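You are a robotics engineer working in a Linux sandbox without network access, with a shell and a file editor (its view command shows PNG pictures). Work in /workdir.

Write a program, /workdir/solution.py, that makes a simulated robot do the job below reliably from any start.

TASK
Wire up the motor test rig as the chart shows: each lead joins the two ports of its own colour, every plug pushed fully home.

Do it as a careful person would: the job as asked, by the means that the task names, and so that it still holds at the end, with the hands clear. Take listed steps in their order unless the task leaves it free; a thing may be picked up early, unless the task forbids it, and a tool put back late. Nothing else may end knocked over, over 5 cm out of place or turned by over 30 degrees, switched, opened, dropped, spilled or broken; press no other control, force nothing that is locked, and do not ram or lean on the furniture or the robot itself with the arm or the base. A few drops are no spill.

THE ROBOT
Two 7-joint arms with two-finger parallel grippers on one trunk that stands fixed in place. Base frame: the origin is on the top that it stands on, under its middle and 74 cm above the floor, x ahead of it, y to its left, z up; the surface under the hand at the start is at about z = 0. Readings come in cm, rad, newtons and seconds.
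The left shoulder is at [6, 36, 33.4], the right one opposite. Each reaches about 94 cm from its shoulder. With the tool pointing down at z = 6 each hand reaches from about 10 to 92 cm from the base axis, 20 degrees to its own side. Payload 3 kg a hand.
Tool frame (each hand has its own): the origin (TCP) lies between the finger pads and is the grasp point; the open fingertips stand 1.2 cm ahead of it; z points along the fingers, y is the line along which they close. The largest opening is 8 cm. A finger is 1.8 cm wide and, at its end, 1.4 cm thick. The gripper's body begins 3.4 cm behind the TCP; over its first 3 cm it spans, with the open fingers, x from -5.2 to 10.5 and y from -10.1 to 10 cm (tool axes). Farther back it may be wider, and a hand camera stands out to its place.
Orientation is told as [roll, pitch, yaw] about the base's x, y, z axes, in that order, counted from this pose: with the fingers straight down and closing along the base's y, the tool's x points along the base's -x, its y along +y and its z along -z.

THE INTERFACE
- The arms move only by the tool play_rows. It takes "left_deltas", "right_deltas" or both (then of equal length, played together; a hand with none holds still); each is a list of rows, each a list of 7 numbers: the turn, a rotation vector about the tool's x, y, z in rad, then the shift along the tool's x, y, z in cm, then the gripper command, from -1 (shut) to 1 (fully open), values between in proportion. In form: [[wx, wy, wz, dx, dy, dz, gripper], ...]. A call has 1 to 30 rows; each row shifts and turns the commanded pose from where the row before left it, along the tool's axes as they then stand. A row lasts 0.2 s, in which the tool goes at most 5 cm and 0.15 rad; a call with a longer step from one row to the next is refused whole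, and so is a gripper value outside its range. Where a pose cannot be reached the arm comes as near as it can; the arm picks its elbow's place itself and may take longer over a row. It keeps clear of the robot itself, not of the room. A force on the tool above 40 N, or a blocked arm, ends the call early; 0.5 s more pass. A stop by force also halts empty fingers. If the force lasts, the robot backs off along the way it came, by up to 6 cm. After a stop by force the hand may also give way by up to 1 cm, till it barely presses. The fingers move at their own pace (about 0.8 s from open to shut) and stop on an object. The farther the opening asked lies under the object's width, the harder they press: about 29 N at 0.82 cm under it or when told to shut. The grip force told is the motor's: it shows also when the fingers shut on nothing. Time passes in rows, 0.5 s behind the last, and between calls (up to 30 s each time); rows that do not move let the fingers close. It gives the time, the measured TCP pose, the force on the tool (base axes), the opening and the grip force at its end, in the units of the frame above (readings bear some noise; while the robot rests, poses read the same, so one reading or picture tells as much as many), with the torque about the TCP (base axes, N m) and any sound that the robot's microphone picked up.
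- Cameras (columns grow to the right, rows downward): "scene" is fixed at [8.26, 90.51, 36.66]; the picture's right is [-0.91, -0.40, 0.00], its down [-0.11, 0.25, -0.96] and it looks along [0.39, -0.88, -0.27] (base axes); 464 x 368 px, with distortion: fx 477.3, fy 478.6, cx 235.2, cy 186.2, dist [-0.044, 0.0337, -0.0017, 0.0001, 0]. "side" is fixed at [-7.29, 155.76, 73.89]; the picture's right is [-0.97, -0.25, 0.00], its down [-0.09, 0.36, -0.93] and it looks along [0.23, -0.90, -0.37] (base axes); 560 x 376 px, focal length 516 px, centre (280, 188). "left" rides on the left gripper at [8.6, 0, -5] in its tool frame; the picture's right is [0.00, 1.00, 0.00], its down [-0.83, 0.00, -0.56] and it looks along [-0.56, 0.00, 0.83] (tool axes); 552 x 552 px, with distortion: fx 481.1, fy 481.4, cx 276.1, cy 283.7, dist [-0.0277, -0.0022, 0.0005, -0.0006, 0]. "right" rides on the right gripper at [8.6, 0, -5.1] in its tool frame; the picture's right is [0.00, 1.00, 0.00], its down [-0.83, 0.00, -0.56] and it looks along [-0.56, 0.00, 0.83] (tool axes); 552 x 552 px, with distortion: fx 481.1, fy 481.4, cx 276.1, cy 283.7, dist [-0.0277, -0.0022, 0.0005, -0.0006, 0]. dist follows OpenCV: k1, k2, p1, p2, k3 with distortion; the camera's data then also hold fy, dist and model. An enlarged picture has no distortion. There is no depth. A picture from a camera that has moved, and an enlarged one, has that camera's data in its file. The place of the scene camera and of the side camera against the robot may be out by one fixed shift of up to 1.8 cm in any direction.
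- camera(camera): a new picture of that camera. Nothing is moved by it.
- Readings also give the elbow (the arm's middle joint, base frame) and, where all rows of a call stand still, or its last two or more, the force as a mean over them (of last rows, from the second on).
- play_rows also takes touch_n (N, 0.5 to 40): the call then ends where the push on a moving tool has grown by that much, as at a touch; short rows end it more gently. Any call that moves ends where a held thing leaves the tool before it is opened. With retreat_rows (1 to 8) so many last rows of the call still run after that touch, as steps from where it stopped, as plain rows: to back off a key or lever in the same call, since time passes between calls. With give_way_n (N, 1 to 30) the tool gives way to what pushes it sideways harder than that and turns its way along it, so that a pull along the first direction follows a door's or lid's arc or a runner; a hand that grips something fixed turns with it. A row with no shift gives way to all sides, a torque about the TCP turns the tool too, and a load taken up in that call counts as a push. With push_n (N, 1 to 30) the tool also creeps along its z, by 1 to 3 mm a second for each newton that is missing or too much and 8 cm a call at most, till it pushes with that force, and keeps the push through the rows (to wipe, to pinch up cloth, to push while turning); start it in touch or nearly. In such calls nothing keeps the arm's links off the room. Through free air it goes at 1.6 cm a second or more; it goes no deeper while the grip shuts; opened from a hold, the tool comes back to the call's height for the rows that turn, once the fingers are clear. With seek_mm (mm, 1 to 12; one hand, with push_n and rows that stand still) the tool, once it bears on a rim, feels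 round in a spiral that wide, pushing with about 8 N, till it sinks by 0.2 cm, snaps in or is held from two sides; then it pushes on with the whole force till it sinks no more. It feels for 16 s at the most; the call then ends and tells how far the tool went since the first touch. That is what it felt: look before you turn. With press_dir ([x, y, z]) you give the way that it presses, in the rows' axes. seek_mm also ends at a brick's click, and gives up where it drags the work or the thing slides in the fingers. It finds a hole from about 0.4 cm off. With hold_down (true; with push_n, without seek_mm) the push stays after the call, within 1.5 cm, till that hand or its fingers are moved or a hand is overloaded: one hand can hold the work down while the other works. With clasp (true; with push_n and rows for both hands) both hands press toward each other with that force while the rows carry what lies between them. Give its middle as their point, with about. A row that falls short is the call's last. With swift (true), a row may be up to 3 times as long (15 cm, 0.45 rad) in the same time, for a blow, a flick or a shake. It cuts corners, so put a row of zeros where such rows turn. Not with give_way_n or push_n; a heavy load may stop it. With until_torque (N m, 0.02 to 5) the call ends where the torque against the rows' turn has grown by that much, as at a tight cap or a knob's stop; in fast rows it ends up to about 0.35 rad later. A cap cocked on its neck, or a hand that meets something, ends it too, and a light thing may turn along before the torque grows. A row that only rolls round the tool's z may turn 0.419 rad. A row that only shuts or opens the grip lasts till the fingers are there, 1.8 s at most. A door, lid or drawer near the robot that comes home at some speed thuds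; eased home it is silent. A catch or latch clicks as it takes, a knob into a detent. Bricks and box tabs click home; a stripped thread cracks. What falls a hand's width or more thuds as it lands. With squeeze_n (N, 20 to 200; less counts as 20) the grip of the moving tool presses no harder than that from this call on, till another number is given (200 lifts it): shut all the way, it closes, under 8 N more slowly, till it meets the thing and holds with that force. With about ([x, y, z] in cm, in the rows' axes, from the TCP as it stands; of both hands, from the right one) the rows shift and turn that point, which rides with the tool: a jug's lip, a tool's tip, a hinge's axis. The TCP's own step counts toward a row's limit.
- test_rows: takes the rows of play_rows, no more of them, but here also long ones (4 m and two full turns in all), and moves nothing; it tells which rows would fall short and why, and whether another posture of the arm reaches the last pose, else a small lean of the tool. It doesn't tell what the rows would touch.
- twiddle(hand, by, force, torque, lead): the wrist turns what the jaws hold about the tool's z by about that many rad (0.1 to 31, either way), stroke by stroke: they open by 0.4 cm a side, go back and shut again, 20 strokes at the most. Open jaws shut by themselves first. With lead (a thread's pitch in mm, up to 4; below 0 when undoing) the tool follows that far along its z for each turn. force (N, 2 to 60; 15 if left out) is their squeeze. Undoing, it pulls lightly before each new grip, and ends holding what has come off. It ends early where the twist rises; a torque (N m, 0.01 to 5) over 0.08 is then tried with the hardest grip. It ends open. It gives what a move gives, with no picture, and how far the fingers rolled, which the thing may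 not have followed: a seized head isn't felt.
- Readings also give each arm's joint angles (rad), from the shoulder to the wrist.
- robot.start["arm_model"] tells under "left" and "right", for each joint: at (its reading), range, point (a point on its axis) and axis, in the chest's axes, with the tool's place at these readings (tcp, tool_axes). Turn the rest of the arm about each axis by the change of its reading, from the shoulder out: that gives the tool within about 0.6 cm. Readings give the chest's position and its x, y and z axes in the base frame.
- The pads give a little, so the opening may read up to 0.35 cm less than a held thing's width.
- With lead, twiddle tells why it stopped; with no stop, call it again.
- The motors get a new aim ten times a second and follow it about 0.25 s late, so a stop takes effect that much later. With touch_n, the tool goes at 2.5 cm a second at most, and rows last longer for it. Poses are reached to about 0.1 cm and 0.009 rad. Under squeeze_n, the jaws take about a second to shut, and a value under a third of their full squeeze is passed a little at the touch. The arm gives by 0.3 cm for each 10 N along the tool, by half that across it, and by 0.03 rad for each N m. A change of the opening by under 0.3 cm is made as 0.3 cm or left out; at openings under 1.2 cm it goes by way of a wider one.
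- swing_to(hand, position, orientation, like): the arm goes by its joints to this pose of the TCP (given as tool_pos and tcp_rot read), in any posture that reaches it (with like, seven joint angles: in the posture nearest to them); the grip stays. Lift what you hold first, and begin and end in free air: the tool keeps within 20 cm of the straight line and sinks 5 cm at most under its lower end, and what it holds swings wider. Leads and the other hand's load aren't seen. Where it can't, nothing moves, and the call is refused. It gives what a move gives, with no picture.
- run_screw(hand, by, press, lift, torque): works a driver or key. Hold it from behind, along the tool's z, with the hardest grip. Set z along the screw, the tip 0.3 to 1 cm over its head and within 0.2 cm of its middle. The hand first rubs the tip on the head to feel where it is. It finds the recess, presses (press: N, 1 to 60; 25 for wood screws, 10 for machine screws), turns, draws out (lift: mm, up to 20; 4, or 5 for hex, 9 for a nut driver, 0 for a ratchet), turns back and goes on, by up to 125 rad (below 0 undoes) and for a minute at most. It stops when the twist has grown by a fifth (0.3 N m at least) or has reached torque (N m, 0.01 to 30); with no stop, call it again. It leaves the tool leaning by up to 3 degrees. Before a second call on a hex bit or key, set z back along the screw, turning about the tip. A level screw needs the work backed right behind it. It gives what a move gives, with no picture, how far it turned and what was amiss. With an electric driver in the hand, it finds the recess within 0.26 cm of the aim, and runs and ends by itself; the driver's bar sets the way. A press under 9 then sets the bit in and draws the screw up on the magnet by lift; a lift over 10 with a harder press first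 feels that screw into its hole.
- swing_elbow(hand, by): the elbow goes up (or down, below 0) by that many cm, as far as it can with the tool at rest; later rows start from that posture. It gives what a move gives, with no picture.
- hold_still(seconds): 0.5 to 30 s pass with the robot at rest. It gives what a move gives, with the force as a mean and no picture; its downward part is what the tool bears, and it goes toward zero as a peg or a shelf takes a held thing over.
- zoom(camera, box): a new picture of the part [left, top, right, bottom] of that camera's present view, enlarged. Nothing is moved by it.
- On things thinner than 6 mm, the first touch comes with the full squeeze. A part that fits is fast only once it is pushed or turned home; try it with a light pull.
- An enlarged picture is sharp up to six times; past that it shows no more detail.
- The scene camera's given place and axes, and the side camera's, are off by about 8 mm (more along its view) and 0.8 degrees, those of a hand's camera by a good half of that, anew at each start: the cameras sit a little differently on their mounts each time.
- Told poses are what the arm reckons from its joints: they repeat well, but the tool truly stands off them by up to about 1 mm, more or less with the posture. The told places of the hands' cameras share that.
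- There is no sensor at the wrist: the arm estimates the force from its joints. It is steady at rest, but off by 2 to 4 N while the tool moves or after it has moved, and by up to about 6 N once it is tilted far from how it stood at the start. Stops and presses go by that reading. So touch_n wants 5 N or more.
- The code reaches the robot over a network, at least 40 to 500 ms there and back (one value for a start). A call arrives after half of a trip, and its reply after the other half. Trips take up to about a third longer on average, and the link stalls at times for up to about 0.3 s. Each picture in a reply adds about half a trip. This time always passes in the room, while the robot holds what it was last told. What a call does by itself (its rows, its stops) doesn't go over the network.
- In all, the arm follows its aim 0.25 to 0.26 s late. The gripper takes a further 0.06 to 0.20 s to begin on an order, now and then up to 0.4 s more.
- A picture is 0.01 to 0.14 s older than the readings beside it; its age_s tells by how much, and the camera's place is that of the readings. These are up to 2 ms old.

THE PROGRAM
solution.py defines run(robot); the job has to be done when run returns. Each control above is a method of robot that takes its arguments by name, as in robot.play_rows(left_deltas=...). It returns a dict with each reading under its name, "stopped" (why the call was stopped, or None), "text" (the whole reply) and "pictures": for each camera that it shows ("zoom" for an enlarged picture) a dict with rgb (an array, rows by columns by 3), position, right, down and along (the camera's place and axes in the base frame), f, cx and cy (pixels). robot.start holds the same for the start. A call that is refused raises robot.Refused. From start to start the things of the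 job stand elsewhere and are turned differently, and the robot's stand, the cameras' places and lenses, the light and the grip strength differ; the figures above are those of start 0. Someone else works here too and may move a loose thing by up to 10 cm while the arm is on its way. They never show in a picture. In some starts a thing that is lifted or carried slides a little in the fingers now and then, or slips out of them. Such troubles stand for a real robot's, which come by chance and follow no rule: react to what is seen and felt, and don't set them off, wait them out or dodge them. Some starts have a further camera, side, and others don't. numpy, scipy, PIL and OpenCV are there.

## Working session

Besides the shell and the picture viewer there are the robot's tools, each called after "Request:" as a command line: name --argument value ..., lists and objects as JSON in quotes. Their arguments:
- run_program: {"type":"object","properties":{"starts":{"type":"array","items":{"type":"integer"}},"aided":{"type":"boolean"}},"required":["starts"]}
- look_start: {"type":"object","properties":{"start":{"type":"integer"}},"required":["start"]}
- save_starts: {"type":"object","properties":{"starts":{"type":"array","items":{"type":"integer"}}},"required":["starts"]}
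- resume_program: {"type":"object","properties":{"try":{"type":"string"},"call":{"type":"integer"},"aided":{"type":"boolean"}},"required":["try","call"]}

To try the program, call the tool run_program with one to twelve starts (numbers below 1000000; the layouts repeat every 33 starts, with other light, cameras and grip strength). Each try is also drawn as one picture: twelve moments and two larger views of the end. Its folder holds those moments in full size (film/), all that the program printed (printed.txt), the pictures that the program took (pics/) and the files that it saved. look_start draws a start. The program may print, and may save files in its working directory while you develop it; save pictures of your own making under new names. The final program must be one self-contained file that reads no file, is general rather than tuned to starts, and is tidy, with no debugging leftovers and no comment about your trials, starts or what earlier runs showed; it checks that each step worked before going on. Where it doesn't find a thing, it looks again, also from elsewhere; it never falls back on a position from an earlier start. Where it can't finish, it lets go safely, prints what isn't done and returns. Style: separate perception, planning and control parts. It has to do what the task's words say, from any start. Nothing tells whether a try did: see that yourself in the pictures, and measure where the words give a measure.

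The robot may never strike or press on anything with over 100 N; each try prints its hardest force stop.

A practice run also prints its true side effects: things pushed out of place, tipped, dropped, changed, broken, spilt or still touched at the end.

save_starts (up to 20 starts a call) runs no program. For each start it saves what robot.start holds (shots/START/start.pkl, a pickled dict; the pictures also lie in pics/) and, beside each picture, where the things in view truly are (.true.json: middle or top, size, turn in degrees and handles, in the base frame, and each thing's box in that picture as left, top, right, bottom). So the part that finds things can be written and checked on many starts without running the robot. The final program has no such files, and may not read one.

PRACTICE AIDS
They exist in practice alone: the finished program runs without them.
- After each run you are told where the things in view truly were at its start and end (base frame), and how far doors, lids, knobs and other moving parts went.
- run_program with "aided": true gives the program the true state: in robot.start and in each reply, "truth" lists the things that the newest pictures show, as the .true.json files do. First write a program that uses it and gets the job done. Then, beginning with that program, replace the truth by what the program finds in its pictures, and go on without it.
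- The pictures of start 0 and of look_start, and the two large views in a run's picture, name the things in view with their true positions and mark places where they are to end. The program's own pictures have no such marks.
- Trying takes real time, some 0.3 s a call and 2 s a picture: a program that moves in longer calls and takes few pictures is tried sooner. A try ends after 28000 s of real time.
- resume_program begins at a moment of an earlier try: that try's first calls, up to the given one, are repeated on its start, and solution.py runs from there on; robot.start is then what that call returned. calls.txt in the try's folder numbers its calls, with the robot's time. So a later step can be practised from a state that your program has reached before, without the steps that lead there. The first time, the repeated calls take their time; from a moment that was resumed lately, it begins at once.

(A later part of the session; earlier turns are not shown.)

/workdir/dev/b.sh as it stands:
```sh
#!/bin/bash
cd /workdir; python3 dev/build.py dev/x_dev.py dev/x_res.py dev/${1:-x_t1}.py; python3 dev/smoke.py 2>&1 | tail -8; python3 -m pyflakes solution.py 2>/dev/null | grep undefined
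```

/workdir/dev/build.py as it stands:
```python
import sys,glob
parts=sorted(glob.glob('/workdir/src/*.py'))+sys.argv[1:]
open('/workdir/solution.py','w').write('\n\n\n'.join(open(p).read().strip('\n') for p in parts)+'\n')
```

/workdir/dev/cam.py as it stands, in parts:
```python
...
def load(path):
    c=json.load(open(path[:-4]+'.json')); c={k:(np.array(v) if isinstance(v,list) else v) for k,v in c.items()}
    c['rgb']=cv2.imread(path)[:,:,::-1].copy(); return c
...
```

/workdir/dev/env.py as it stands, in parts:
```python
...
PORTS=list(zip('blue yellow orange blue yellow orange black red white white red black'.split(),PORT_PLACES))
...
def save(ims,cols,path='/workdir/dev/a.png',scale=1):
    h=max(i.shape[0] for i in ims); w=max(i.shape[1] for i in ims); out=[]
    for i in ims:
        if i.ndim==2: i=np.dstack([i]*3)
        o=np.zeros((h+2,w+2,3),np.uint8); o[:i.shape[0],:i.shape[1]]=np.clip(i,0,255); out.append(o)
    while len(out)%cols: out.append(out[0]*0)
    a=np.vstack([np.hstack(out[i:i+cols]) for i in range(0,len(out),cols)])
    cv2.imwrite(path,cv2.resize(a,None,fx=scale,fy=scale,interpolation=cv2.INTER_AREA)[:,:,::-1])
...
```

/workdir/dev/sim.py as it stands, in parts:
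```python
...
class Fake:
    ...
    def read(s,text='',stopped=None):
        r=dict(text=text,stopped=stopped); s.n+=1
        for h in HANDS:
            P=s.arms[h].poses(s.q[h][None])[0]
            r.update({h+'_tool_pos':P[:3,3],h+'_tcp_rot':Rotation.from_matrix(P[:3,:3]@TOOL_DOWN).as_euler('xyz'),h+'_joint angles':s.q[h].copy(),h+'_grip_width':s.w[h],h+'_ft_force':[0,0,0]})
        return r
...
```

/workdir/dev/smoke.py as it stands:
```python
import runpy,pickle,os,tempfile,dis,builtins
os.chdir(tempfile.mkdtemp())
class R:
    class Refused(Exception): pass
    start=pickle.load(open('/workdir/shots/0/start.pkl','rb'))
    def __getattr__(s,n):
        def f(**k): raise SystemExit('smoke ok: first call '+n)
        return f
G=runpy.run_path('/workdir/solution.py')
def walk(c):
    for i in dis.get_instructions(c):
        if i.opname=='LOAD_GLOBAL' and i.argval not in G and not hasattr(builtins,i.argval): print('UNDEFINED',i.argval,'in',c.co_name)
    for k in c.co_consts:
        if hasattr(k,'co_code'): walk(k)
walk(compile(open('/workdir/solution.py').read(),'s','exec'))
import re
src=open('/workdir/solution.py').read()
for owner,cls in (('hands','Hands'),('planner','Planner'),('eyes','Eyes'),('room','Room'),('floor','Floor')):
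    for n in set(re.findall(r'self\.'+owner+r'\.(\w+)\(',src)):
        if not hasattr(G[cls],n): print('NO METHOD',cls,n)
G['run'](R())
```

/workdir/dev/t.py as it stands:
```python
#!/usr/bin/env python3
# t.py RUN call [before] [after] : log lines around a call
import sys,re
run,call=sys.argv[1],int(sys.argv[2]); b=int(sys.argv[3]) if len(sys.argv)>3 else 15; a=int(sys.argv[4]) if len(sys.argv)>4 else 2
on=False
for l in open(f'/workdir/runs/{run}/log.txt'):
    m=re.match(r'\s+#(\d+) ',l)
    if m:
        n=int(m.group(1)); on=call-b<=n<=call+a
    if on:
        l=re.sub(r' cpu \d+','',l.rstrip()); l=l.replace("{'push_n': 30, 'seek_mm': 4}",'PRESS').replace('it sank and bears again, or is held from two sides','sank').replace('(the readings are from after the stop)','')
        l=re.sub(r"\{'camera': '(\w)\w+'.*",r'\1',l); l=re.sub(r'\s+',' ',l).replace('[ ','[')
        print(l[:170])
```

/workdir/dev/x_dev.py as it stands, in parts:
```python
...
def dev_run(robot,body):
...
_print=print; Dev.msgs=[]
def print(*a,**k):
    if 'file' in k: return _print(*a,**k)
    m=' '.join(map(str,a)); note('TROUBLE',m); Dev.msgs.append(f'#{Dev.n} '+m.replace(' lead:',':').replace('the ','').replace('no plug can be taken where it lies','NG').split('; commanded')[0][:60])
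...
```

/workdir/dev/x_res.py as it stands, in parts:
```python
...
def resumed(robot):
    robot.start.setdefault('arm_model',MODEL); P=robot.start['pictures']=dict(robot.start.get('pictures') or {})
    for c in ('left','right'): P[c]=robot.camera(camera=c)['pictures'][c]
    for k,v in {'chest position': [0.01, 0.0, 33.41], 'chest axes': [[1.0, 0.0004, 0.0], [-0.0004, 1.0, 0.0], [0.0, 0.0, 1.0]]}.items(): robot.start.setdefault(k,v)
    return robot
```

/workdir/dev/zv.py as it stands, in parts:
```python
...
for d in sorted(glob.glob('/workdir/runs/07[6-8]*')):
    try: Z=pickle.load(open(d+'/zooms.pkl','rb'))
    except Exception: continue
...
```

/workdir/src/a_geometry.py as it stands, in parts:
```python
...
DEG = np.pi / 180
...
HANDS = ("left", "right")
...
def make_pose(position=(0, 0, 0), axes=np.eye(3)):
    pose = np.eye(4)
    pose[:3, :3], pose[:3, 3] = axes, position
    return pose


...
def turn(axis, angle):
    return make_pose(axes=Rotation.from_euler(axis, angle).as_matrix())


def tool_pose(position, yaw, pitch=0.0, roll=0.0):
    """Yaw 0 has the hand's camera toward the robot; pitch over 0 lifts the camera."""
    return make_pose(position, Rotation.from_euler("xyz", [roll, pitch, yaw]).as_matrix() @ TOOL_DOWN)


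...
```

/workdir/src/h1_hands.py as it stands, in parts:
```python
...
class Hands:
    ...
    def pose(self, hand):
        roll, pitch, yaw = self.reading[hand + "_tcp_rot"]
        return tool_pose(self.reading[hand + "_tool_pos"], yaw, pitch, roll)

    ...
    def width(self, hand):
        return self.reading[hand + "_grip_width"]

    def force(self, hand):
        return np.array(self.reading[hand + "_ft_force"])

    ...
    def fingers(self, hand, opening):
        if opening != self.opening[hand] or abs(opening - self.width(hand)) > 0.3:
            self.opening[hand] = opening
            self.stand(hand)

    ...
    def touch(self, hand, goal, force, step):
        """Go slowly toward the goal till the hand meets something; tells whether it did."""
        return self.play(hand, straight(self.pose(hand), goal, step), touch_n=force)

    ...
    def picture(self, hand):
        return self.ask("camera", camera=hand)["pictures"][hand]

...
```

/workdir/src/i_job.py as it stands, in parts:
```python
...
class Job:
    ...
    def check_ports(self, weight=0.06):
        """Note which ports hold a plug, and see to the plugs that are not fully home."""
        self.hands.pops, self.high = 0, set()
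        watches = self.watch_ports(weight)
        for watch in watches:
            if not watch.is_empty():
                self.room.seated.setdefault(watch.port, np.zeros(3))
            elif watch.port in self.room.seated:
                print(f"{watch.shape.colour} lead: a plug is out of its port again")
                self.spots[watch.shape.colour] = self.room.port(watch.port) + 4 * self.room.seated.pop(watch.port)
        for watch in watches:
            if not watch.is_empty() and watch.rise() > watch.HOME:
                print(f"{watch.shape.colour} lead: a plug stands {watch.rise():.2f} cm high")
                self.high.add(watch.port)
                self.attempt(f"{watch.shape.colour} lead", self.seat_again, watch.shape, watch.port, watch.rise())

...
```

```bash
cd /workdir && cat > dev/hk.py <<'EOF'
import glob,re,sys,numpy as np
rows=[];ev=[]
for f in sorted(glob.glob('runs/07[4-8]_*/log.txt')+glob.glob('runs/08[4-9]_*/log.txt')+glob.glob('runs/09*_*/log.txt')):
    ctx=''; C=[]
    for l in open(f):
        if l.startswith('>'): ctx=l.split()[1]+' '+' '.join(l.split()[2:4])
        m=re.match(r'\s+#(\d+) t\d+ (\w+) (\w) \[(.*?)\] \[(.*?)\] w ([\d.]+) F \[(.*?)\](.*)',l)
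        if m: C.append((int(m[1]),m[2],m[3],np.fromstring(m[4],sep=' '),float(m[6]),np.fromstring(m[7],sep=' '),m[8],ctx))
    for i,c in enumerate(C):
        if c[1]=='swin' and c[4]>5 and ('pop' in c[6] or 'thud' in c[6] or 'force' in c[6]): print(f[5:-8],'#',c[0],c[7][:30],'prev',C[i-1][1],C[i-1][3],C[i-1][5],c[6].strip()[:50])
        if c[1]=='swin' and C[i-1][1]=='play' and 5.9<C[i-1][4]<6.2 and C[i-1][2]==c[2] and C[i-2][1]=='play':
            k=[d for d in C[i:i+4] if d[1]=='swin' and d[2]==c[2]]
            rows.append((f[5:-8],c[0],c[7][:12],C[i-1][5]-k[-1][5],any('pop' in d[6] or 'thud' in d[6] for d in k)))
F=np.array([r[3] for r in rows]); n=np.linalg.norm(F,axis=1); print(len(rows),'withdrawals; |dF| quantiles',np.quantile(n,[.5,.9,.97,.99]).round(1),'Fz',np.quantile(F[:,2],[.01,.03,.1,.5]))
for r,x in zip(rows,n):
    if x>5 or r[4]: print(r[0],r[1],r[2],r[3],r[4])
EOF
python3 dev/hk.py | cut -c1-170 | head -70
```

```text
074_start6 # 476 set_down right cpu prev swin [36.24 20.72 21.2 ] [-2.  2. -0.] heard: thud
075_start39 # 1172 check_ports cpu 161 prev swin [37.01 37.02 44.  ] [ 2.  2. -2.] heard: thud, thud
076_start61 # 1286 leave_plug right black>11 prev play [28.04 13.31 16.  ] [-0. -0. -1.] heard: pop, thud, thud
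076_start62 # 917 leave_plug right black>11 prev play [26.49 12.89 15.63] [ 3.  1. -5.] heard: pop, thud, thud
076_start64 # 2142 leave_plug right blue>3 prev play [37.67  0.08 16.35] [2. 0. 0.] heard: pop
076_start66 # 692 leave_plug right black>11 prev play [26.68 13.06 15.93] [-1.  1. -1.] heard: pop, thud, thud
076_start69 # 1068 leave_plug right black>11 prev play [26.66 12.95 15.84] [ 0. -1. -1.] heard: pop, thud, thud
077_start70 # 672 set_down left cpu prev play [ 32.52 -24.39  14.97] [-1. -1. -1.] heard: thud, thud
077_start75 # 1441 choose_pick orange>2 cpu prev play [ 37.   -36.97  44.01] [-1.  1. -0.] heard: thud
078_start84 # 515 leave_plug left orange>5 prev play [34.58  0.19 11.65] [ 2. -1.  2.] the force on the tool passed its limit at 48 N (th
078_start84 # 519 set_down left cpu prev swin [36.92  3.97 15.22] [-3. -3. -3.] heard: thud
085_start101 # 308 regrip right . prev play [36.96 -2.9  15.61] [-2.  2. -2.] the force on the tool passed its limit at 45 N (th
085_start104 # 786 leave_plug right red>7 prev play [34.88 -0.25 15.31] [-1.  2. -2.] heard: pop
085_start112 # 1437 set_down right cpu prev play [34.4  21.02 12.72] [-2. -1. -4.] heard: pop, thud
1230 withdrawals; |dF| quantiles [2.  3.2 4.1 4.6] Fz [-4. -3. -2. -1.]
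074_start6 474 set_down rig [-2.  1.  0.] True
076_start61 1286 leave_plug r [-1. -1.  2.] True
076_start62 917 leave_plug r [ 1.  0. -3.] True
076_start64 2142 leave_plug r [1. 0. 0.] True
076_start66 692 leave_plug r [-1. -3.  0.] True
076_start69 1068 leave_plug r [ 0. -1. -2.] True
077_start70 100 leave_plug r [ 1.  2. -6.] False
077_start70 672 set_down lef [ 0. -1.  0.] True
077_start79 166 leave_plug r [ 0.  5. -1.] False
077_start80 520 leave_plug l [-3.  4. -1.] False
078_start84 515 leave_plug l [2. 1. 0.] True
078_start84 602 set_down lef [ 3. -2. -5.] False
078_start85 492 leave_plug l [-3. -1. -4.] False
085_start101 308 regrip right [-1.  0. -3.] True
085_start101 486 set_down lef [-1.  3. -4.] False
085_start104 786 leave_plug r [ 1.  2. -2.] True
085_start112 1437 set_down rig [-1. -3. -5.] True
```

```bash
cd /workdir && python3 dev/t.py 085_start104 786 75 3 | grep -v "zoom\|camera" | cut -c1-170
```

```text
 #711 t1269 play r [19.26 8.24 12.91] [0 0 0] w 5.47 F [-3. -1. -1.]
 #712 t1270 play r [19.25 8.15 12.91] [0 0 0] w 5.99 F [-2. 0. -0.]
 set down at [19.86 8.13 3.5 ]
 #713 t1272 swin r [38.96 -7.49 26.69] [-6 0 36] w 5.99 F [-2. 1. 0.]
 #714 t1275 swin r [41.91 -26.74 38.16] [-2 3 68] w 5.99 F [-2. -1. -1.]
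 #715 t1277 swin r [36.93 -37.01 44.02] [0 0 90] w 5.99 F [-2. -1. -0.]
TROUBLE red lead: no plug can be taken where it lies
> recover
> set_down left
> set_down right
> check_ports
> watch_ports .
 #716 t1279 swin l [36.5 13.95 29.56] [3 -3 -59] w 8.0 F [3. 2. 1.]
 #717 t1281 swin l [26.93 4.47 21.37] [0 -7 -40] w 8.0 F [2. 1. -0.]
 port 0 [-0.08 0.2 0.07] [np.float64(0.0)]
 port 3 [-0.02 1.5 0.19] [np.float64(0.0)]
 port 1 [0. 1.5 0.23] [np.float64(0.0)]
 port 4 [0.07 1.5 0.2 ] [np.float64(0.0)]
 port 2 [-0.01 1.5 0.24] [np.float64(0.0)]
 port 5 [0.06 1.5 0.18] [np.float64(0.0)]
 port 9 [-0.06 1.5 0.12] []
 port 8 [0.03 1.5 0.21] []
 port 10 [0.04 0.7 0.05] [np.float64(-0.0)]
 #730 t1289 swin l [30.12 13.29 22.83] [2 1 -88] w 8.0 F [2. 0. -1.]
 #731 t1290 swin l [30.4 15.48 23.12] [0 2 -100] w 8.0 F [1. 2. 1.]
 port 10 [0.05 0.8 0.07] [np.float64(-0.0)]
 #733 t1293 swin l [37.03 37. 43.97] [0 0 -90] w 8.0 F [1. 1. -1.]
> connect red>7
> pick_up red>7
> choose_pick red>7
 #734 t1295 swin l [35.55 21.02 34.64] [-15 6 -49] w 8.0 F [3. 2. 1.]
 #735 t1298 swin l [24.19 8.12 25.06] [0 34 0] w 8.0 F [3. -1. -1.]
 #738 t1301 swin l [16.54 2.99 17.15] [0 0 47] w 8.0 F [2. 2. -1.]
 fit 61 rest red [20.27 7.67 0.77] slope -20 moved [0.31 0.03 0.17] [-0.35 -0.03] roll 0 fit 0.9 | err [-0.03 0.07 -0.23] 69
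 #740 t1304 play l [16.53 3. 17.14] [0 0 47] w 3.53 F [2. 2. -1.]
 #741 t1308 swin l [21.42 2.82 14.89] [21 -10 -59] w 3.53 F [1. 2. 1.]
 #742 t1310 swin l [19.15 4.05 10.27] [20 18 -155] w 3.53 F [2. -0. -1.]
 #743 t1311 swin l [18.1 6.18 8.36] [12 22 176] w 3.53 F [2. 1. -0.]
 #744 t1313 swin l [17.8 9.8 6.14] [0 21 139] w 3.53 F [4. -1. 0.]
 fit 62 near red [20.23 7.62 0.77] slope -20 moved [-0. -0.07 -0. ] [-0. 0.] roll 0 fit [0.91] | err [-0.07 0.02 -0.23] 69
 #746 t1315 play l [18.72 8.92 2.79] [0 21 139] w 2.03 F [3. 1. 2.]
 #747 t1317 play l [19.1 8.67 1.48] [0 20 139] w 2.03 F [2. 3. 2.] {'touch_n': 12} the force on the tool passed its limit at 40 N 
 #748 t1318 play l [19.1 8.66 1.48] [0 20 139] w 0.99 F [2. 3. 2.]
 #749 t1320 play l [21.93 9.44 8.93] [0 20 139] w 0.99 F [3. 1. 1.]
> hand_over left red>7
 #750 t1325 swin l [34.57 11.65 12.03] [21 7 -81] w 0.99 F [0. 1. -2.]
 #751 t1327 swin l [32.48 17.14 12.77] [13 9 35] w 1.03 F [3. 0. 0.]
 #752 t1329 swin l [29.89 12.52 15.64] [34 18 109] w 1.03 F [1. -0. -1.]
 #753 t1331 play r [36.97 -36.98 44. ] [0 0 90] w 3.97 F [-1. -1. 0.]
 #754 t1333 swin r [32.92 -24.88 37.83] [18 13 38] w 3.97 F [-2. -1. 1.]
 #755 t1336 swin r [30.91 -14.75 31.47] [4 35 -9] w 3.97 F [-1. -1. 0.]
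 #756 t1338 swin r [31.38 0.21 20.72] [-11 44 -75] w 3.97 F [-0. -2. -0.]
 #757 t1339 swin r [31.77 4.73 17.27] [-11 71 -83] w 3.97 F [-0. -1. 1.]
 fit 63 over red [1.16 -0.01 1.21] slope 2 moved [-0. 0. 0.04] [-0.03 0.03] roll 0 fit 0.76
 #759 t1341 play r [30.73 8.02 16.22] [-10 69 -83] w 3.97 F [-1. -0. 0.]
 #760 t1343 play r [30.27 9.17 15.76] [-10 69 -84] w 3.97 F [-1. 1. 1.] {'touch_n': 12}
 #761 t1344 play r [30.24 9.15 15.76] [-10 69 -84] w 1.04 F [-2. 0. 1.]
 #762 t1346 play l [29.89 12.56 15.63] [34 18 109] w 2.98 F [1. 0. 1.]
 #763 t1348 play l [32.1 14.66 19.59] [34 18 108] w 2.98 F [2. -2. -1.] {'touch_n': 10}
 #764 t1351 swin l [36.47 19.79 27.16] [-6 28 35] w 2.98 F [0. -2. 0.]
 #765 t1353 swin l [38.5 27.48 35.28] [-15 2 -28] w 2.98 F [2. 0. 0.]
 #766 t1356 swin l [36.96 37.02 44.03] [0 0 -90] w 2.98 F [1. 1. 1.]
> measure_hold right
 fit 64 hold red tip [-0.04 0.05 4.16] tilt [1. 0.] abs 0 moved [-0.07 0.05 -0.17] [0.01 0. ] roll 0 fit 0.83
> plug_in right red>7
 #768 t1359 swin r [33.8 4.87 16.31] [10 23 -55] w 1.04 F [-1. -0. 1.]
 #769 t1362 swin r [37.06 0.78 12.81] [5 -12 41] w 1.03 F [-1. -1. 1.]
 #770 t1363 swin r [36.16 1.88 10.4 ] [0 -1 75] w 1.03 F [-2. -2. -0.]
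> push_pin_home right red>7 . False
 #771 t1364 play r [36.17 1.86 9.37] [0 -1 75] w 1.03 F [-0. -1. -0.]
> measure_hold right .
 fit 65 hold red tip [-0.04 0.02 4.13] tilt [1. 0.] abs 0 moved [0. 0.02 -0.03] [0. 0.] roll 0 fit 0.84
 disc [-0.03 0.05 0. ]
 #774 t1367 play r [36.25 1.93 7.11] [0 -1 75] w 1.03 F [-1. -0. -1.]
 #775 t1378 play r [36.05 1.64 6. ] [0 -1 75] w 1.01 F [0. 1. 1.] {'push_n': 10, 'seek_mm': 4} sank
> twist_home right
 #776 t1380 play r [36.11 1.78 5.44] [-1 -2 75] w 1.01 F [0. -2. 23.] {'push_n': 24, 'give_way_n': 2} heard: snap
> leave_plug right red>7
 #777 t1383 play r [36.11 1.79 5.44] [-1 -2 75] w 1.01 F [1. -1. 20.] {'push_n': 20, 'give_way_n': 2}
 #778 t1385 play r [36.11 1.78 5.45] [-1 -2 75] w 1.01 F [-0. 1. 4.] {'push_n': 5, 'give_way_n': 2}
 #779 t1387 play r [36.11 1.78 5.45] [-1 -2 75] w 1.54 F [-0. 0. 0.]
 #780 t1388 play r [36.05 1.54 7.4 ] [-1 -2 75] w 1.54 F [-2. -1. -0.]
 port 7 [0.04 1.5 0.04] [np.float64(0.0)]
 #782 t1390 play r [36.04 1.61 8.62] [-1 -2 75] w 1.54 F [-1. -1. -0.]
 #783 t1391 play r [36.05 1.6 8.66] [-1 -2 75] w 5.53 F [-1. -2. -0.]
 #784 t1396 play r [34.84 -0.47 15.46] [-3 -3 73] w 5.55 F [-1. 3. -6.] the force on the tool passed its limit at 44 N 
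 #785 t1397 play r [34.88 -0.25 15.31] [-3 -3 73] w 6.04 F [-1. 2. -2.]
 #786 t1400 swin r [36.97 -36.92 43.99] [0 0 90] w 6.04 F [-2. 0. -0.] heard: pop
> check_ports
> watch_ports .
 #787 t1402 play l [36.96 37.02 44.01] [0 0 -90] w 7.98 F [4. 0. 0.]
 #788 t1404 swin l [36.57 14.01 29.53] [3 -3 -59] w 7.98 F [1. 1. 0.]
 #789 t1406 swin l [27. 4.59 21.44] [0 -7 -40] w 7.98 F [3. 1. 1.]
```

```bash
cd /workdir && cat dev/q.py; ls runs/085_start104/pics | head -5; ls runs/085_start104/pics | wc -l; ls runs/085_start104/film
```

```text
exec(open('/workdir/dev/env.py').read())
ims=[]; A=[a for a in sys.argv[1:] if a[0]!='-']
for a in A:
    x,_,ns=a.partition(':'); d=rundir(x); PM=picmap(d)
    for n in ns.split(','):
        lo,_,hi=n.partition('-')
        for k in range(int(lo),int(hi or lo)+1):
            for p in [PM[k]] if k in PM else []:
                im=cv2.imread(p)[:,:,::-1].copy(); im=cv2.resize(im,None,fx=552/max(im.shape),fy=552/max(im.shape),interpolation=cv2.INTER_AREA); im=np.clip(im*1.15,0,255).astype(np.uint8); cv2.putText(im,f'{x[-8:]} #{k}',(5,25),0,.8,(255,255,255),2); ims.append(im)
big='-b' in sys.argv
save(ims,min(3 if big else 4,len(ims)),scale=.85 if big else .62)
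000_left.json
000_left.png
000_right.json
000_right.png
000_scene.json
1786
00_0s.png
01_78s.png
02_221s.png
03_427s.png
04_816s.png
05_1119s.png
06_1699s.png
07_2319s.png
08_2856s.png
09_3339s.png
10_4103s.png
11_4577s.png
```

```bash
cd /workdir && cat dev/x_e13.py | cut -c1-260; ls dev/x_e*.py; grep -l "restore" dev/*.py dev/*.sh; cat dev/mk*.py 2>/dev/null | head -20 | cut -c1-250
```

```text
def run(robot):
    def body(J):
        H=J.hands; h=min(HANDS,key=lambda h:H.pose(h)[2,3])
        for k in HANDS: H.opening[k]=round(H.width(k),1)
        H.opening[h]=0
        def show(tag): _print(tag,H.pose(h)[:3,3],H.force(h).round(1),H.width(h),(H.reading['stopped'] or '')[:30],[l for l in H.reading['text'].splitlines() if 'heard' in l or 'command' in l and 'stopped' not in l])
        show('start')
        for v in (0,1,0,1):
            if v==0: H.ease_in(h,4)
            else: H.stand(h,8,give_way_n=4)
            show(f'V{v}')
            H.fingers(h,1.7); show('open')
            H.shift(h,0.15*UP); show('up.15')
            H.fingers(h,0); H.ease_in(h,22); show('eased')
    dev_run(resumed(robot),body)
dev/x_e1.py
dev/x_e10.py
dev/x_e11.py
dev/x_e12.py
dev/x_e13.py
dev/x_e2.py
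dev/x_e3.py
dev/x_e4.py
dev/x_e5.py
dev/x_e6.py
dev/x_e7.py
dev/x_e8.py
dev/x_e9.py
dev/x_dev.py
```

```bash
cd /workdir && python3 dev/q.py 085_start104:758,767,772,781 084_start91:702,711 084_start97:738,747 && echo ok
```

```text
ok
```

View /workdir/dev/a.png

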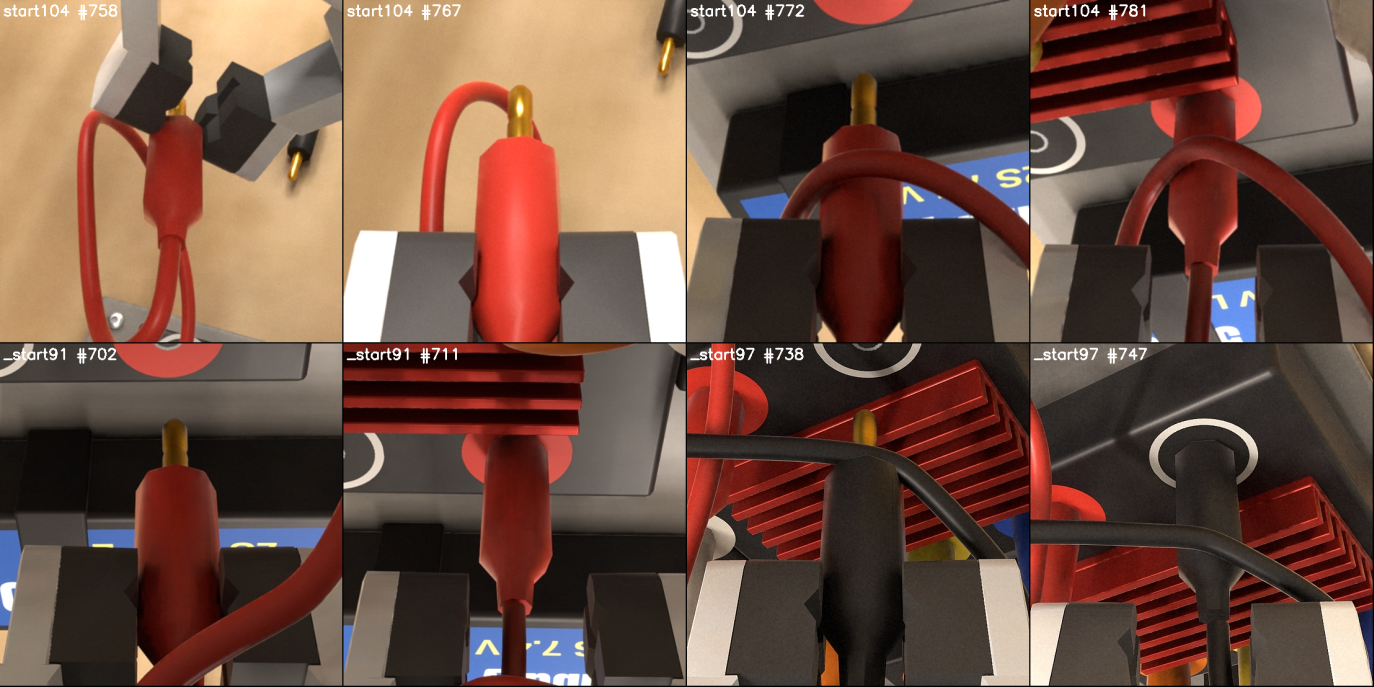

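```bash
cd /workdir && cat > dev/oo.py <<'EOF'
exec(open('/workdir/dev/env.py').read())
import re
ims=[]
for d in sorted(glob.glob('runs/08[4-9]_*')+glob.glob('runs/09*_*')):
    if len(sys.argv)>1 and not re.search(sys.argv[1],d): continue
    L=open(d+'/log.txt').read().splitlines(); Z=pickle.load(open(d+'/zooms.pkl','rb')); n=0; pops=[]; start_=0; last=0; seen=set()
    for l in L:
        m=re.match(r'\s+#(\d+) ',l)
        if m: n=int(m[1])
        if 'heard' in l and 'pop' in l: pops.append(n)
        if l.startswith('> check_ports'): last,start_=start_,n
        if 'out of its port again' in l and (n,l) not in seen:
            seen.add((n,l)); col=l.split()[1]
            for p in [i for i in range(12) if PORTS[i][0]==col]:
                z=[v for q,v in Z if q==p and start_<v['n']<=n]
                s=sum(v['fit'] for v in z)
                if s<0:
                    print(d[5:],n,col,p,'signs',[float(v['fit']) for v in z],'true',[[float(t) for t in v['true']] for v in z][:2],'pops',[k for k in pops if k>last])
                    if not [k for k in pops if k>last]:
                        for v in z[:4]:
                            im=cv2.resize(cv2.imdecode(v['jpg'],1)[:,:,::-1],(300,300)); cv2.putText(im,f"{d[-3:]} {v['n']} p{p} {v['fit']}",(5,20),0,.6,(0,255,0),2); ims.append(im)
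if ims: save(ims[:20],5)
EOF
python3 dev/oo.py | cut -c1-170
```

```text
084_start91 740 red 7 signs [-1.4, -3.5] true [[], []] pops [714]
084_start93 275 blue 0 signs [-3.5] true [[]] pops [239]
084_start97 778 black 6 signs [-1.2, -0.1, -1.5] true [[], []] pops [748]
085_start101 331 yellow 1 signs [-3.5] true [[]] pops [308]
085_start101 331 yellow 4 signs [-3.5] true [[]] pops [308]
085_start101 466 blue 0 signs [-3.5] true [[]] pops [437]
085_start101 466 blue 3 signs [-3.5] true [[]] pops [437]
085_start104 803 red 10 signs [-2.8] true [[]] pops [786]
085_start104 910 white 8 signs [-3.5] true [[]] pops [879]
085_start104 955 white 8 signs [-3.5] true [[]] pops []
085_start104 955 white 9 signs [-1.5, 0.8] true [[], []] pops []
085_start104 1800 black 11 signs [-3.5] true [[]] pops [1775]
085_start104 2147 white 8 signs [-3.5] true [[]] pops [2110, 2111]
085_start104 2147 white 9 signs [-3.5] true [[]] pops [2110, 2111]
085_start104 2469 white 9 signs [-1.5, 1.4] true [[], []] pops []
085_start104 2870 red 10 signs [-1.5, -3.3] true [[], []] pops [2818]
085_start105 1193 red 7 signs [-3.5] true [[]] pops [1121, 1125]
085_start110 1012 white 9 signs [-0.1, -0.2, -1.0, 0.6, 1.3, -2.6] true [[], []] pops []
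085_start112 826 red 7 signs [-1.5, -3.5] true [[], []] pops [801, 805]
085_start112 826 red 10 signs [-3.5] true [[]] pops [801, 805]
085_start112 995 red 10 signs [-3.5] true [[]] pops [954, 973]
085_start112 1042 red 7 signs [-3.5] true [[]] pops [1013]
085_start112 1042 red 10 signs [-2.4] true [[]] pops [1013]
085_start112 1457 black 6 signs [-3.5] true [[]] pops [1377, 1437]
085_start112 1457 black 11 signs [-1.0, -3.5] true [[], []] pops [1377, 1437]
```

View /workdir/dev/a.png

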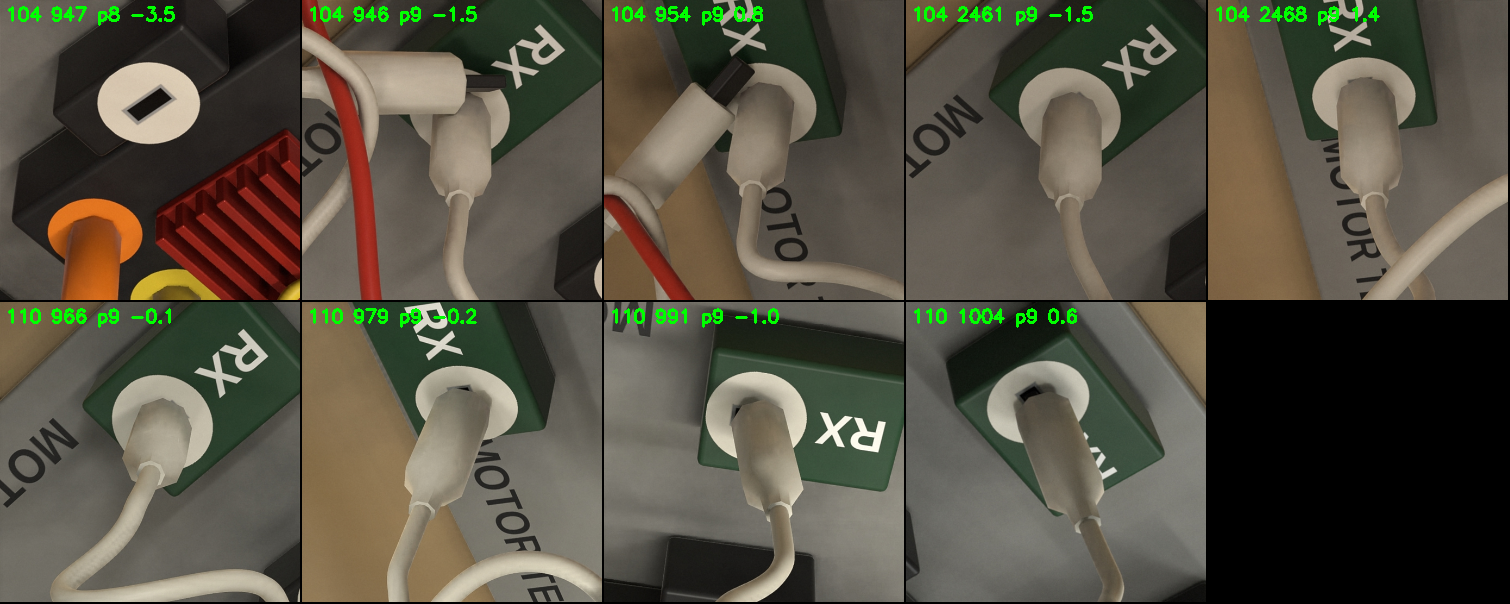

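```bash
cd /workdir && cat > dev/sg.py <<'EOF'
exec(open('/workdir/dev/env.py').read())
import re,collections
S=collections.defaultdict(list); R=collections.defaultdict(list)
for d in sorted(glob.glob('runs/08[4-9]_*')):
    Z=pickle.load(open(d+'/zooms.pkl','rb')); L=open(d+'/log.txt').read().splitlines(); n=0; st=0
    for l in L:
        m=re.match(r'\s+#(\d+) ',l)
        if m: n=int(m[1])
        if l.startswith('> check_ports'): st=n
    good=open(d+'/printed.txt').read().startswith('12 []')
    for p,z in Z:
        c=PORTS[p][0]; c=c if c in('white','black') else 'col'
        if c=='white': k='seat' if (good and z['n']>st) else None
        else: k='seat' if z['true'] and abs(z['true'][0])<.45 else 'open' if not z['true'] else None
        if k: S[c,k,z['who'][:5]].append(z['fit'])
for k in sorted(S): print(k,len(S[k]),np.quantile(S[k],[0,.02,.1,.25,.5,.75,.9,.98,1]).round(1))
EOF
python3 dev/sg.py; python3 dev/t.py 085_start110 1012 0 0 >/dev/null; grep -n "white>9" runs/085_start110/log.txt | head -8; grep -n "port 9" runs/085_start110/log.txt | head -12
```

```text
('black', 'open', 'watch') 172 [-3.5 -3.5 -3.5 -3.5 -3.5 -2.7 -0.9 -0.5  0.2]
('black', 'seat', 'leave') 51 [-1.4  0.1  0.4  1.2  1.5  1.5  1.5  1.5  1.5]
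('black', 'seat', 'watch') 390 [-0.5  0.1  0.8  1.3  1.5  1.5  1.5  1.5  1.5]
('col', 'open', 'watch') 277 [-3.5 -3.5 -3.5 -3.5 -3.5 -3.5 -3.2 -1.5 -0.3]
('col', 'seat', 'leave') 200 [0.  0.6 1.5 1.5 1.5 1.5 1.5 1.5 1.5]
('col', 'seat', 'watch') 1402 [-1.4  0.2  0.9  1.5  1.5  1.5  1.5  1.5  1.5]
('white', 'seat', 'watch') 103 [0.1 0.5 1.3 1.5 1.5 1.5 1.5 1.5 1.5]
684:> connect white>9 cpu 47
685:> pick_up white>9 cpu 47
686:> choose_pick white>9 cpu 47
708:> hand_over right white>9 cpu 50
726:> plug_in left white>9 cpu 52
727:> lay_down left white>9 . cpu 52
732:> push_blade_home left white>9 . cpu 52
733:> line_up_blade left white>9 . cpu 52
856:   port 9 [-0.05  0.7   0.08] []
1260:   port 9 [ 0.11 -0.1   0.02] []
1284:   port 9 [ 0.09 -0.2   0.03] []
1305:   port 9 [ 0.14 -1.    0.  ] []
1325:   port 9 [0.55 0.6  0.08] []
1332:   port 9 [0.42 1.3  0.14] []
1337:   port 9 [ 0.11 -2.6   0.01] []
1620:   port 9 [0.01 1.5  0.23] []
1645:   port 9 [-0.04  1.5   0.12] []
1671:   port 9 [0.01 1.5  0.27] []
```

```bash
cd /workdir && grep -n "^> \(connect\|rearrange\|pinch_up\|unplug\|seat_again\|set_down [lr].*\|check_ports\)\|TROUBLE\|heard: pop\|no useful\|set down at\|fit [0-9]* rest" runs/085_start104/log.txt | awk -F: '$1>1000' | grep -v "set_down\|check_ports" | sed 's/ cpu.*//; s/moved.*roll [-0-9]* //; s/the //g' | cut -d: -f2- | cut -c1-120 | head -150
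```

```text
   #786 t1400 swin r [ 36.97 -36.92  43.99] [ 0  0 90] w 6.04 F [-2.  0. -0.]   heard: pop
TROUBLE red lead: a plug is out of its port again
> connect red>10
   fit 66 rest red [33.02  0.31  1.09] slope 0 fit 0.32
   fit 67 rest red [30.81  4.03  3.36] slope -11 fit 0.37 | err [ 0.71 -1.77  0.06] 86
   fit 68 rest red [30.15  5.95  3.3 ] slope -6 fit 0.81 | err [ 0.05  0.15 -0.  ] 86
TROUBLE red lead: left arm was stopped (stopped (left hand): held thing left tool; commanded pose is now measured one)
   set down at [30.63  2.9  12.14]
> connect red>10
   fit 70 rest red [29.99 -0.35  2.77] slope -70 fit 0.7 | err [-0.11 -0.05  0.07] 20
   no useful pick; picks: 0 state 1
   fit 71 rest red [37.91 -7.2   1.05] slope 47 fit 0.35
> rearrange red>10 .
> pinch_up red>10 . .
   #879 t1526 play l [33.67  0.29 10.1 ] [  0   0 -28] w 0.3 F [ 1.  0. -2.]   heard: pop
   set down at [25.64 -7.91  7.82]
TROUBLE red lead: no plug can be taken where it lies
TROUBLE white lead: a plug is out of its port again
> connect white>8
   fit 72 rest white [29.5  -7.47  1.1 ] slope 0 fit 0.65
   no useful pick; picks: 0 state 2
> rearrange white>8 .
> pinch_up white>8 . .
   set down at [21.39 -6.37  4.63]
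TROUBLE white lead: no plug can be taken where it lies
TROUBLE white lead: a plug is out of its port again
> connect white>9
> rearrange white>9 .
TROUBLE white lead: no loose plug was found
> connect white>9
> rearrange white>9 .
TROUBLE white lead: no loose plug was found
> connect black>11
   fit 73 rest black [35.59 22.35  0.51] slope 0 fit 0.78 | err [-0.01  0.05 -0.09] 90
> connect black>6
   fit 78 rest black [19.37 15.72  0.57] slope -10 fit 0.9 | err [-0.03  0.02 -0.13] 80
> connect white>9
> rearrange white>9 .
TROUBLE white lead: no loose plug was found
> connect white>9
> rearrange white>9 .
TROUBLE white lead: no loose plug was found
> connect white>8
   fit 83 rest white [26.95 -1.5   2.6 ] slope -28 fit 0.42
> rearrange white>8 .
> unplug white>9
   #1350 t2221 play l [27.34 -1.82  7.03] [   0    0 -135] w 1.08 F [3. 2. 0.]   heard: pop
TROUBLE white lead: no loose plug was found
> connect white>8
   fit 85 rest white [30.6  -5.95  1.1 ] slope 0 fit 0.83
TROUBLE white lead: plug is not where it was seen
TROUBLE white lead: a plug stands 0.11 cm high
> seat_again white 9 .
> connect white>8
   fit 87 rest white [30.55 -6.68  1.11] slope 1 fit 0.77
> connect red>10
   fit 93 rest red [ 29.77 -13.55   1.06] slope 0 fit 0.92 | err [ 0.07  0.05 -0.04] 90
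TROUBLE red lead: something is in fingers' way
> connect red>10
   fit 95 rest red [ 29.77 -13.51   1.07] slope 0 fit 0.92 | err [ 0.07  0.09 -0.03] 90
TROUBLE red lead: grasp missed
> connect red>10
   fit 97 rest red [ 29.88 -13.49   1.07] slope 0 fit 0.92 | err [ 0.08  0.11 -0.03] 90
   no useful pick; picks: 0 state 3
> rearrange red>10 .
> pinch_up red>10 . .
   set down at [24.42 -5.83  4.36]
TROUBLE red lead: no plug can be taken where it lies
> connect red>10
   fit 98 rest red [24.49 -9.19  0.72] slope -10 fit 0.82 | err [-0.01  0.11 -0.08] 80
TROUBLE red lead: plug sits badly in fingers
   #1775 t2865 swin l [36.2  15.94 10.42] [   0    0 -150] w 1.01 F [ 2. -2. -0.]   heard: pop
   set down at [36.17 17.36  6.14]
TROUBLE black lead: a plug is out of its port again
> connect red>10
   fit 104 rest red [36.55 15.97  1.31] slope -32 fit 0.92 | err [-0.05 -0.03  0.01] 59
TROUBLE red lead: plug sits badly in fingers
   set down at [22.85  4.41  6.33]
> connect black>11
   fit 110 rest black [34.66 -7.35  4.82] slope -31 fit 0.4
   fit 111 rest black [46.21 17.35  0.75] slope -9 fit 0.89 | err [0.11 0.15 0.05] 81
   no useful pick; picks: 0 state 4
> rearrange black>11 .
> pinch_up black>11 . .
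   set down at [33.37 14.48  3.5 ]
TROUBLE black lead: no plug can be taken where it lies
> connect black>11
   fit 112 rest black [34.03 17.23  0.64] slope -15 fit 0.85 | err [-0.07 -0.07 -0.06] 78
> connect red>10
   fit 118 rest red [24.95  5.38  2.16] slope -70 fit 0.74 | err [-0.05 -0.02 -0.04] 21
   no useful pick; picks: 0 state 5
> rearrange red>10 .
> pinch_up red>10 . .
TROUBLE red lead: grasp missed
> connect red>10
   fit 119 rest red [24.66  5.94  1.72] slope -56 fit 0.38 | err [-0.24  0.34 -0.58] 10
> rearrange red>10 .
> unplug red>7
   #2110 t3385 play r [36.17  2.    8.08] [ 0  0 74] w 1.04 F [-1. -2. -1.]   heard: pop
   #2111 t3389 play r [27.21  4.68 25.1 ] [ 0  0 74] w 1.06 F [ 1.  1. -1.]   heard: pop, pop
TROUBLE red lead: no loose plug was found
TROUBLE white lead: a plug is out of its port again
TROUBLE white lead: a plug is out of its port again
> connect white>9
   fit 121 rest white [20.34 -0.01  0.73] slope -14 fit 0.82
> connect white>8
   fit 127 rest white [13.8   3.03  0.63] slope 0 fit 0.89
   no useful pick; picks: 0 state 6
> rearrange white>8 .
> pinch_up white>8 . .
   set down at [18.27  9.16  3.5 ]
TROUBLE white lead: no plug can be taken where it lies
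> connect white>8
   fit 128 rest white [17.83  9.35  0.58] slope 0 fit 0.88
> connect red>10
   fit 143 rest red [24.55 -0.16  0.74] slope -18 fit 0.87 | err [-0.05 -0.06 -0.16] 71
   no useful pick; picks: 0 state 7
> rearrange red>10 .
> pinch_up red>10 . .
   set down at [36.33 18.27  4.01]
TROUBLE red lead: no plug can be taken where it lies
TROUBLE white lead: a plug is out of its port again
> connect white>9
> rearrange white>9 .
> unplug white>8
   #2487 t4003 play l [32.7  -1.47  7.39] [   0    0 -165] w 1.04 F [1. 2. 0.]   heard: pop
   #2489 t4008 swin l [ 14.62 -11.97  23.01] [   0    0 -165] w 1.04 F [1. 1. 1.]   heard: pop
TROUBLE white lead: no loose plug was found
> connect white>9
   fit 145 rest white [20.92 -6.12  0.61] slope 0 fit 0.88
> connect red>10
   fit 157 rest red [31.83 13.21  1.76] slope -53 fit 0.89 | err [-0.07 -0.09 -0.14] 37
TROUBLE red lead: a plug stands 0.23 cm high
> seat_again red 10 .
   #2818 t4524 play r [30.73 10.7  17.98] [ 0  0 60] w 5.53 F [-0. -2. -2.]   heard: pop
TROUBLE red lead: plug does not look home
TROUBLE red lead: a plug is out of its port again
```

```bash
cd /workdir && cat > dev/tw.py <<'EOF'
exec(open('/workdir/dev/env.py').read())
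import re
rows=[]
for f in sorted(glob.glob('runs/07[5-8]_*/log.txt')+glob.glob('runs/08[4-9]_*/log.txt')+glob.glob('runs/09*_*/log.txt')):
    B=open(f).read().split('> connect ')[1:]
    for b in B:
        if '> hand_over' not in b or '> lay_down' in b.split('> recover')[0]: continue
        b=re.split(r'> (?:recover|check_ports)',b)[0]
        head=b.split()[0]; g=re.search(r'> hand_over (\w)',b)[1]
        def poses(t,h): return [tool_pose(np.fromstring(m[2],sep=' '),*(np.fromstring(m[3],sep=' ')[::-1]*DEG)) for m in re.finditer(r'#(\d+) t\d+ \w+ '+h+r' \[(.*?)\] \[(.*?)\]',t)]
        pre,post=b.split('> hand_over',1)
        P=poses(pre,g)[-1:]+poses(post.split('fit ')[0],g)
        def tw(P): return sum(Rotation.from_matrix(b[:3,:3]@a[:3,:3].T).as_rotvec()[2] for a,b in zip(P,P[1:]))/DEG
        if P[0][2,3]>16: continue
        t='l' if g=='r' else 'r'; T=0
        if '> plug_in' in post:
            a,c=post.split('> plug_in',1); T=tw(poses(a,t)[-1:]+poses(re.split('> (?:twist_home|leave_plug|tap_for)',c)[0],t))
        out=('POP ' if 'pop' in b else '')+('FORCE ' if 'passed its limit' in post else '')+' '.join(re.findall(r'TROUBLE .*?: (.{30})',b))
        rows.append((f[5:-8],re.search(r'#(\d+)',post)[1],head,round(tw(P)),round(T),out))
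G=np.array([(r[3],r[4]) for r in rows]); bad=np.array([bool(re.search('POP|FORCE',r[5])) for r in rows]); tr=np.array([bool(r[5].strip()) for r in rows])
for name,x in (('giver',abs(G[:,0])),('taker',abs(G[:,1])),('sum',abs(G.sum(1)))):
    print(name,[(lo,int(((x>=lo)&(x<hi)).sum()),int(bad[(x>=lo)&(x<hi)].sum()),int(tr[(x>=lo)&(x<hi)].sum())) for lo,hi in zip((0,45,90,135,180,240),(45,90,135,180,240,999))])
for r in rows:
    if re.search('POP|FORCE',r[5]): print(*r)
EOF
python3 dev/tw.py | cut -c1-170
```

```text
giver [(0, 263, 12, 29), (45, 127, 8, 10), (90, 31, 2, 6), (135, 11, 1, 1), (180, 7, 1, 1), (240, 7, 3, 3)]
taker [(0, 224, 11, 29), (45, 132, 6, 8), (90, 63, 5, 6), (135, 12, 4, 5), (180, 12, 1, 2), (240, 3, 0, 0)]
sum [(0, 164, 9, 22), (45, 159, 8, 12), (90, 70, 4, 8), (135, 27, 2, 2), (180, 11, 0, 2), (240, 15, 4, 4)]
075_start48 231 yellow>4 0 0 FORCE the right arm was stopped (sto
075_start52 120 blue>3 58 -109 FORCE 
075_start55 507 white>8 -126 96 POP 
076_start61 1671 red>7 51 -150 FORCE 
076_start62 541 white>8 263 207 POP 
076_start63 112 blue>3 -72 11 FORCE 
076_start64 2107 blue>3 25 25 POP 
076_start67 917 blue>0 21 -46 POP 
076_start69 1302 yellow>1 24 -30 POP 
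077_start75 729 orange>5 47 0 FORCE the left hand did not get ther
077_start75 1315 blue>3 -66 -5 POP 
077_start75 1395 blue>3 38 -50 FORCE 
077_start76 1012 black>6 -73 -64 FORCE 
077_start77 1101 black>6 -15 3 POP 
077_start80 655 red>7 283 118 POP 
078_start81 1125 black>6 -2 -12 FORCE 
078_start84 481 orange>5 38 -33 POP FORCE the left arm was stopped (stop
078_start84 1011 red>7 -15 -67 POP 
078_start85 889 white>8 118 -45 POP 
078_start85 1193 black>6 52 45 FORCE 
078_start86 593 white>8 203 168 POP 
078_start87 676 red>7 12 -133 FORCE 
078_start88 742 black>6 -14 18 POP 
084_start91 685 red>7 -77 136 POP 
084_start97 720 black>6 5 -125 POP 
085_start104 750 red>7 318 139 POP FORCE 
085_start112 795 black>6 -177 0 FORCE the right arm was stopped (sto
```

```bash
cd /workdir && cat > dev/x_e14.py <<'EOF'
def run(robot):
    def body(J):
        H=J.hands; h=min(HANDS,key=lambda h:H.pose(h)[2,3])
        for k in HANDS: H.opening[k]=round(H.width(k),1)
        H.opening[h]=1.7
        def show(tag): _print(tag,H.pose(h)[:3,3],'Ftool',(H.force(h)@H.pose(h)[:3,:3]).round(1),H.width(h),(H.reading['stopped'] or '')[:60],[l for l in H.reading['text'].splitlines() if 'heard' in l])
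        def move(tag,x=0,y=0,z=0,yaw=0,f=5):
            r=H.touch(h,H.pose(h)@make_pose((x,y,-z))@turn('z',yaw*DEG),f,0.5); show(tag); return r
        def pic(): H.picture(h)
        def fing(w): H.fingers(h,w); show(f'open {w}')
        show('start'); pic()
        exec(SCRIPT,dict(locals(),np=np))
    dev_run(resumed(robot),body)
SCRIPT='''
s=move('up3.4',z=3.4); pic()
if not s:
    fing(5.5); pic(); s=move('aside',x=3); pic()
if not s: s=move('up',z=12); pic()
'''
EOF
bash dev/b.sh x_e14; python3 dev/t.py 085_start112 973 6 0 | cut -c1-150; python3 dev/t.py 085_start104 2818 7 0 | cut -c1-150;  python3 dev/t.py 085_start101 308 9 0 | cut -c1-150
```

```text
smoke ok: first call camera
 #967 t1610 play r [29.24 15.69 5.2 ] [-1 -1 60] w 1.03 F [1. 3. 4.] {'push_n': 5, 'give_way_n': 2}
 #968 t1612 play r [29.24 15.69 5.19] [-1 -1 60] w 1.75 F [0. 1. 1.]
 #969 t1613 play r [29.16 15.57 7.22] [-1 -1 60] w 1.75 F [0. 3. 0.]
 #970 zoom r
 port 11 [0.04 1.5 0.18] [np.float64(-0.0)]
 #971 t1614 play r [29.15 15.58 8.91] [-1 -1 60] w 1.75 F [0. 2. -1.]
 #972 t1616 play r [29.15 15.59 8.92] [-1 -1 60] w 5.55 F [0. 2. -1.]
 #973 t1619 play r [27.53 13.06 17.87] [-1 0 60] w 5.55 F [0. 1. 0.] heard: pop
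 #2811 t4512 play r [29.29 8.26 5.54] [0 0 60] w 1.03 F [-1. -1. 20.] {'push_n': 20, 'give_way_n': 2}
 #2812 t4514 play r [29.27 8.25 5.56] [0 0 59] w 1.03 F [2. -1. 6.] {'push_n': 5, 'give_way_n': 2}
 #2813 t4517 play r [29.27 8.24 5.58] [0 0 59] w 1.73 F [-0. 0. -1.]
 #2814 t4518 play r [29.23 8.15 7.47] [0 0 59] w 1.73 F [1. -2. -2.]
 #2815 zoom r
 port 10 [0.71 1.5 0.24] [np.float64(0.2)]
 #2816 t4520 play r [29.22 8.15 8.97] [0 0 59] w 1.73 F [-0. -1. -1.]
 #2817 t4521 play r [29.22 8.16 8.96] [0 0 59] w 5.53 F [-0. -1. -1.]
 #2818 t4524 play r [30.73 10.7 17.98] [0 0 60] w 5.53 F [-0. -2. -2.] heard: pop
 #299 t600 play r [35.19 -5.35 6.46] [0 -3 -134] w 0.87 F [-3. 1. 22.] {'push_n': 20, 'give_way_n': 2}
 #300 t602 play r [35.13 -5.41 6.45] [0 -3 -134] w 0.87 F [-0. 2. 5.] {'push_n': 5, 'give_way_n': 2}
 #301 t604 play r [35.04 -5.47 6.33] [0 -3 -134] w 1.67 F [-0. 2. 2.]
 #302 t605 play r [35.16 -5.4 8.49] [0 -3 -134] w 1.67 F [-0. 1. 2.]
 #303 zoom r
 port 2 [0.04 1. 0.11] [np.float64(0.0)]
 #304 t607 play r [35.11 -5.39 8.63] [0 -3 -134] w 1.67 F [-0. 1. 1.]
 #305 t609 play r [35.11 -5.39 8.63] [0 -3 -134] w 5.46 F [-0. 1. 1.]
 #306 t612 play r [37.1 -3. 16.15] [-2 -5 -134] w 5.36 F [-4. 8. -28.]
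 #307 t615 play r [36.96 -2.9 15.61] [-3 -5 -134] w 6.04 F [-2. 2. -2.] right hand out of reach, approached as far as the arm can: row 1 (row 1: the a
 #308 t616 swin r [38.1 -4.95 16.3 ] [-2 -6 -142] w 6.04 F [2. -0. 2.] the force on the tool passed its limit at 45 N heard: pop, pop
TROUBLE orange lead: the right arm was stopped (stopped (right hand): the force on the tool passed its limit at 45 N ; the commanded pose is now the m
 SNAP recover
```

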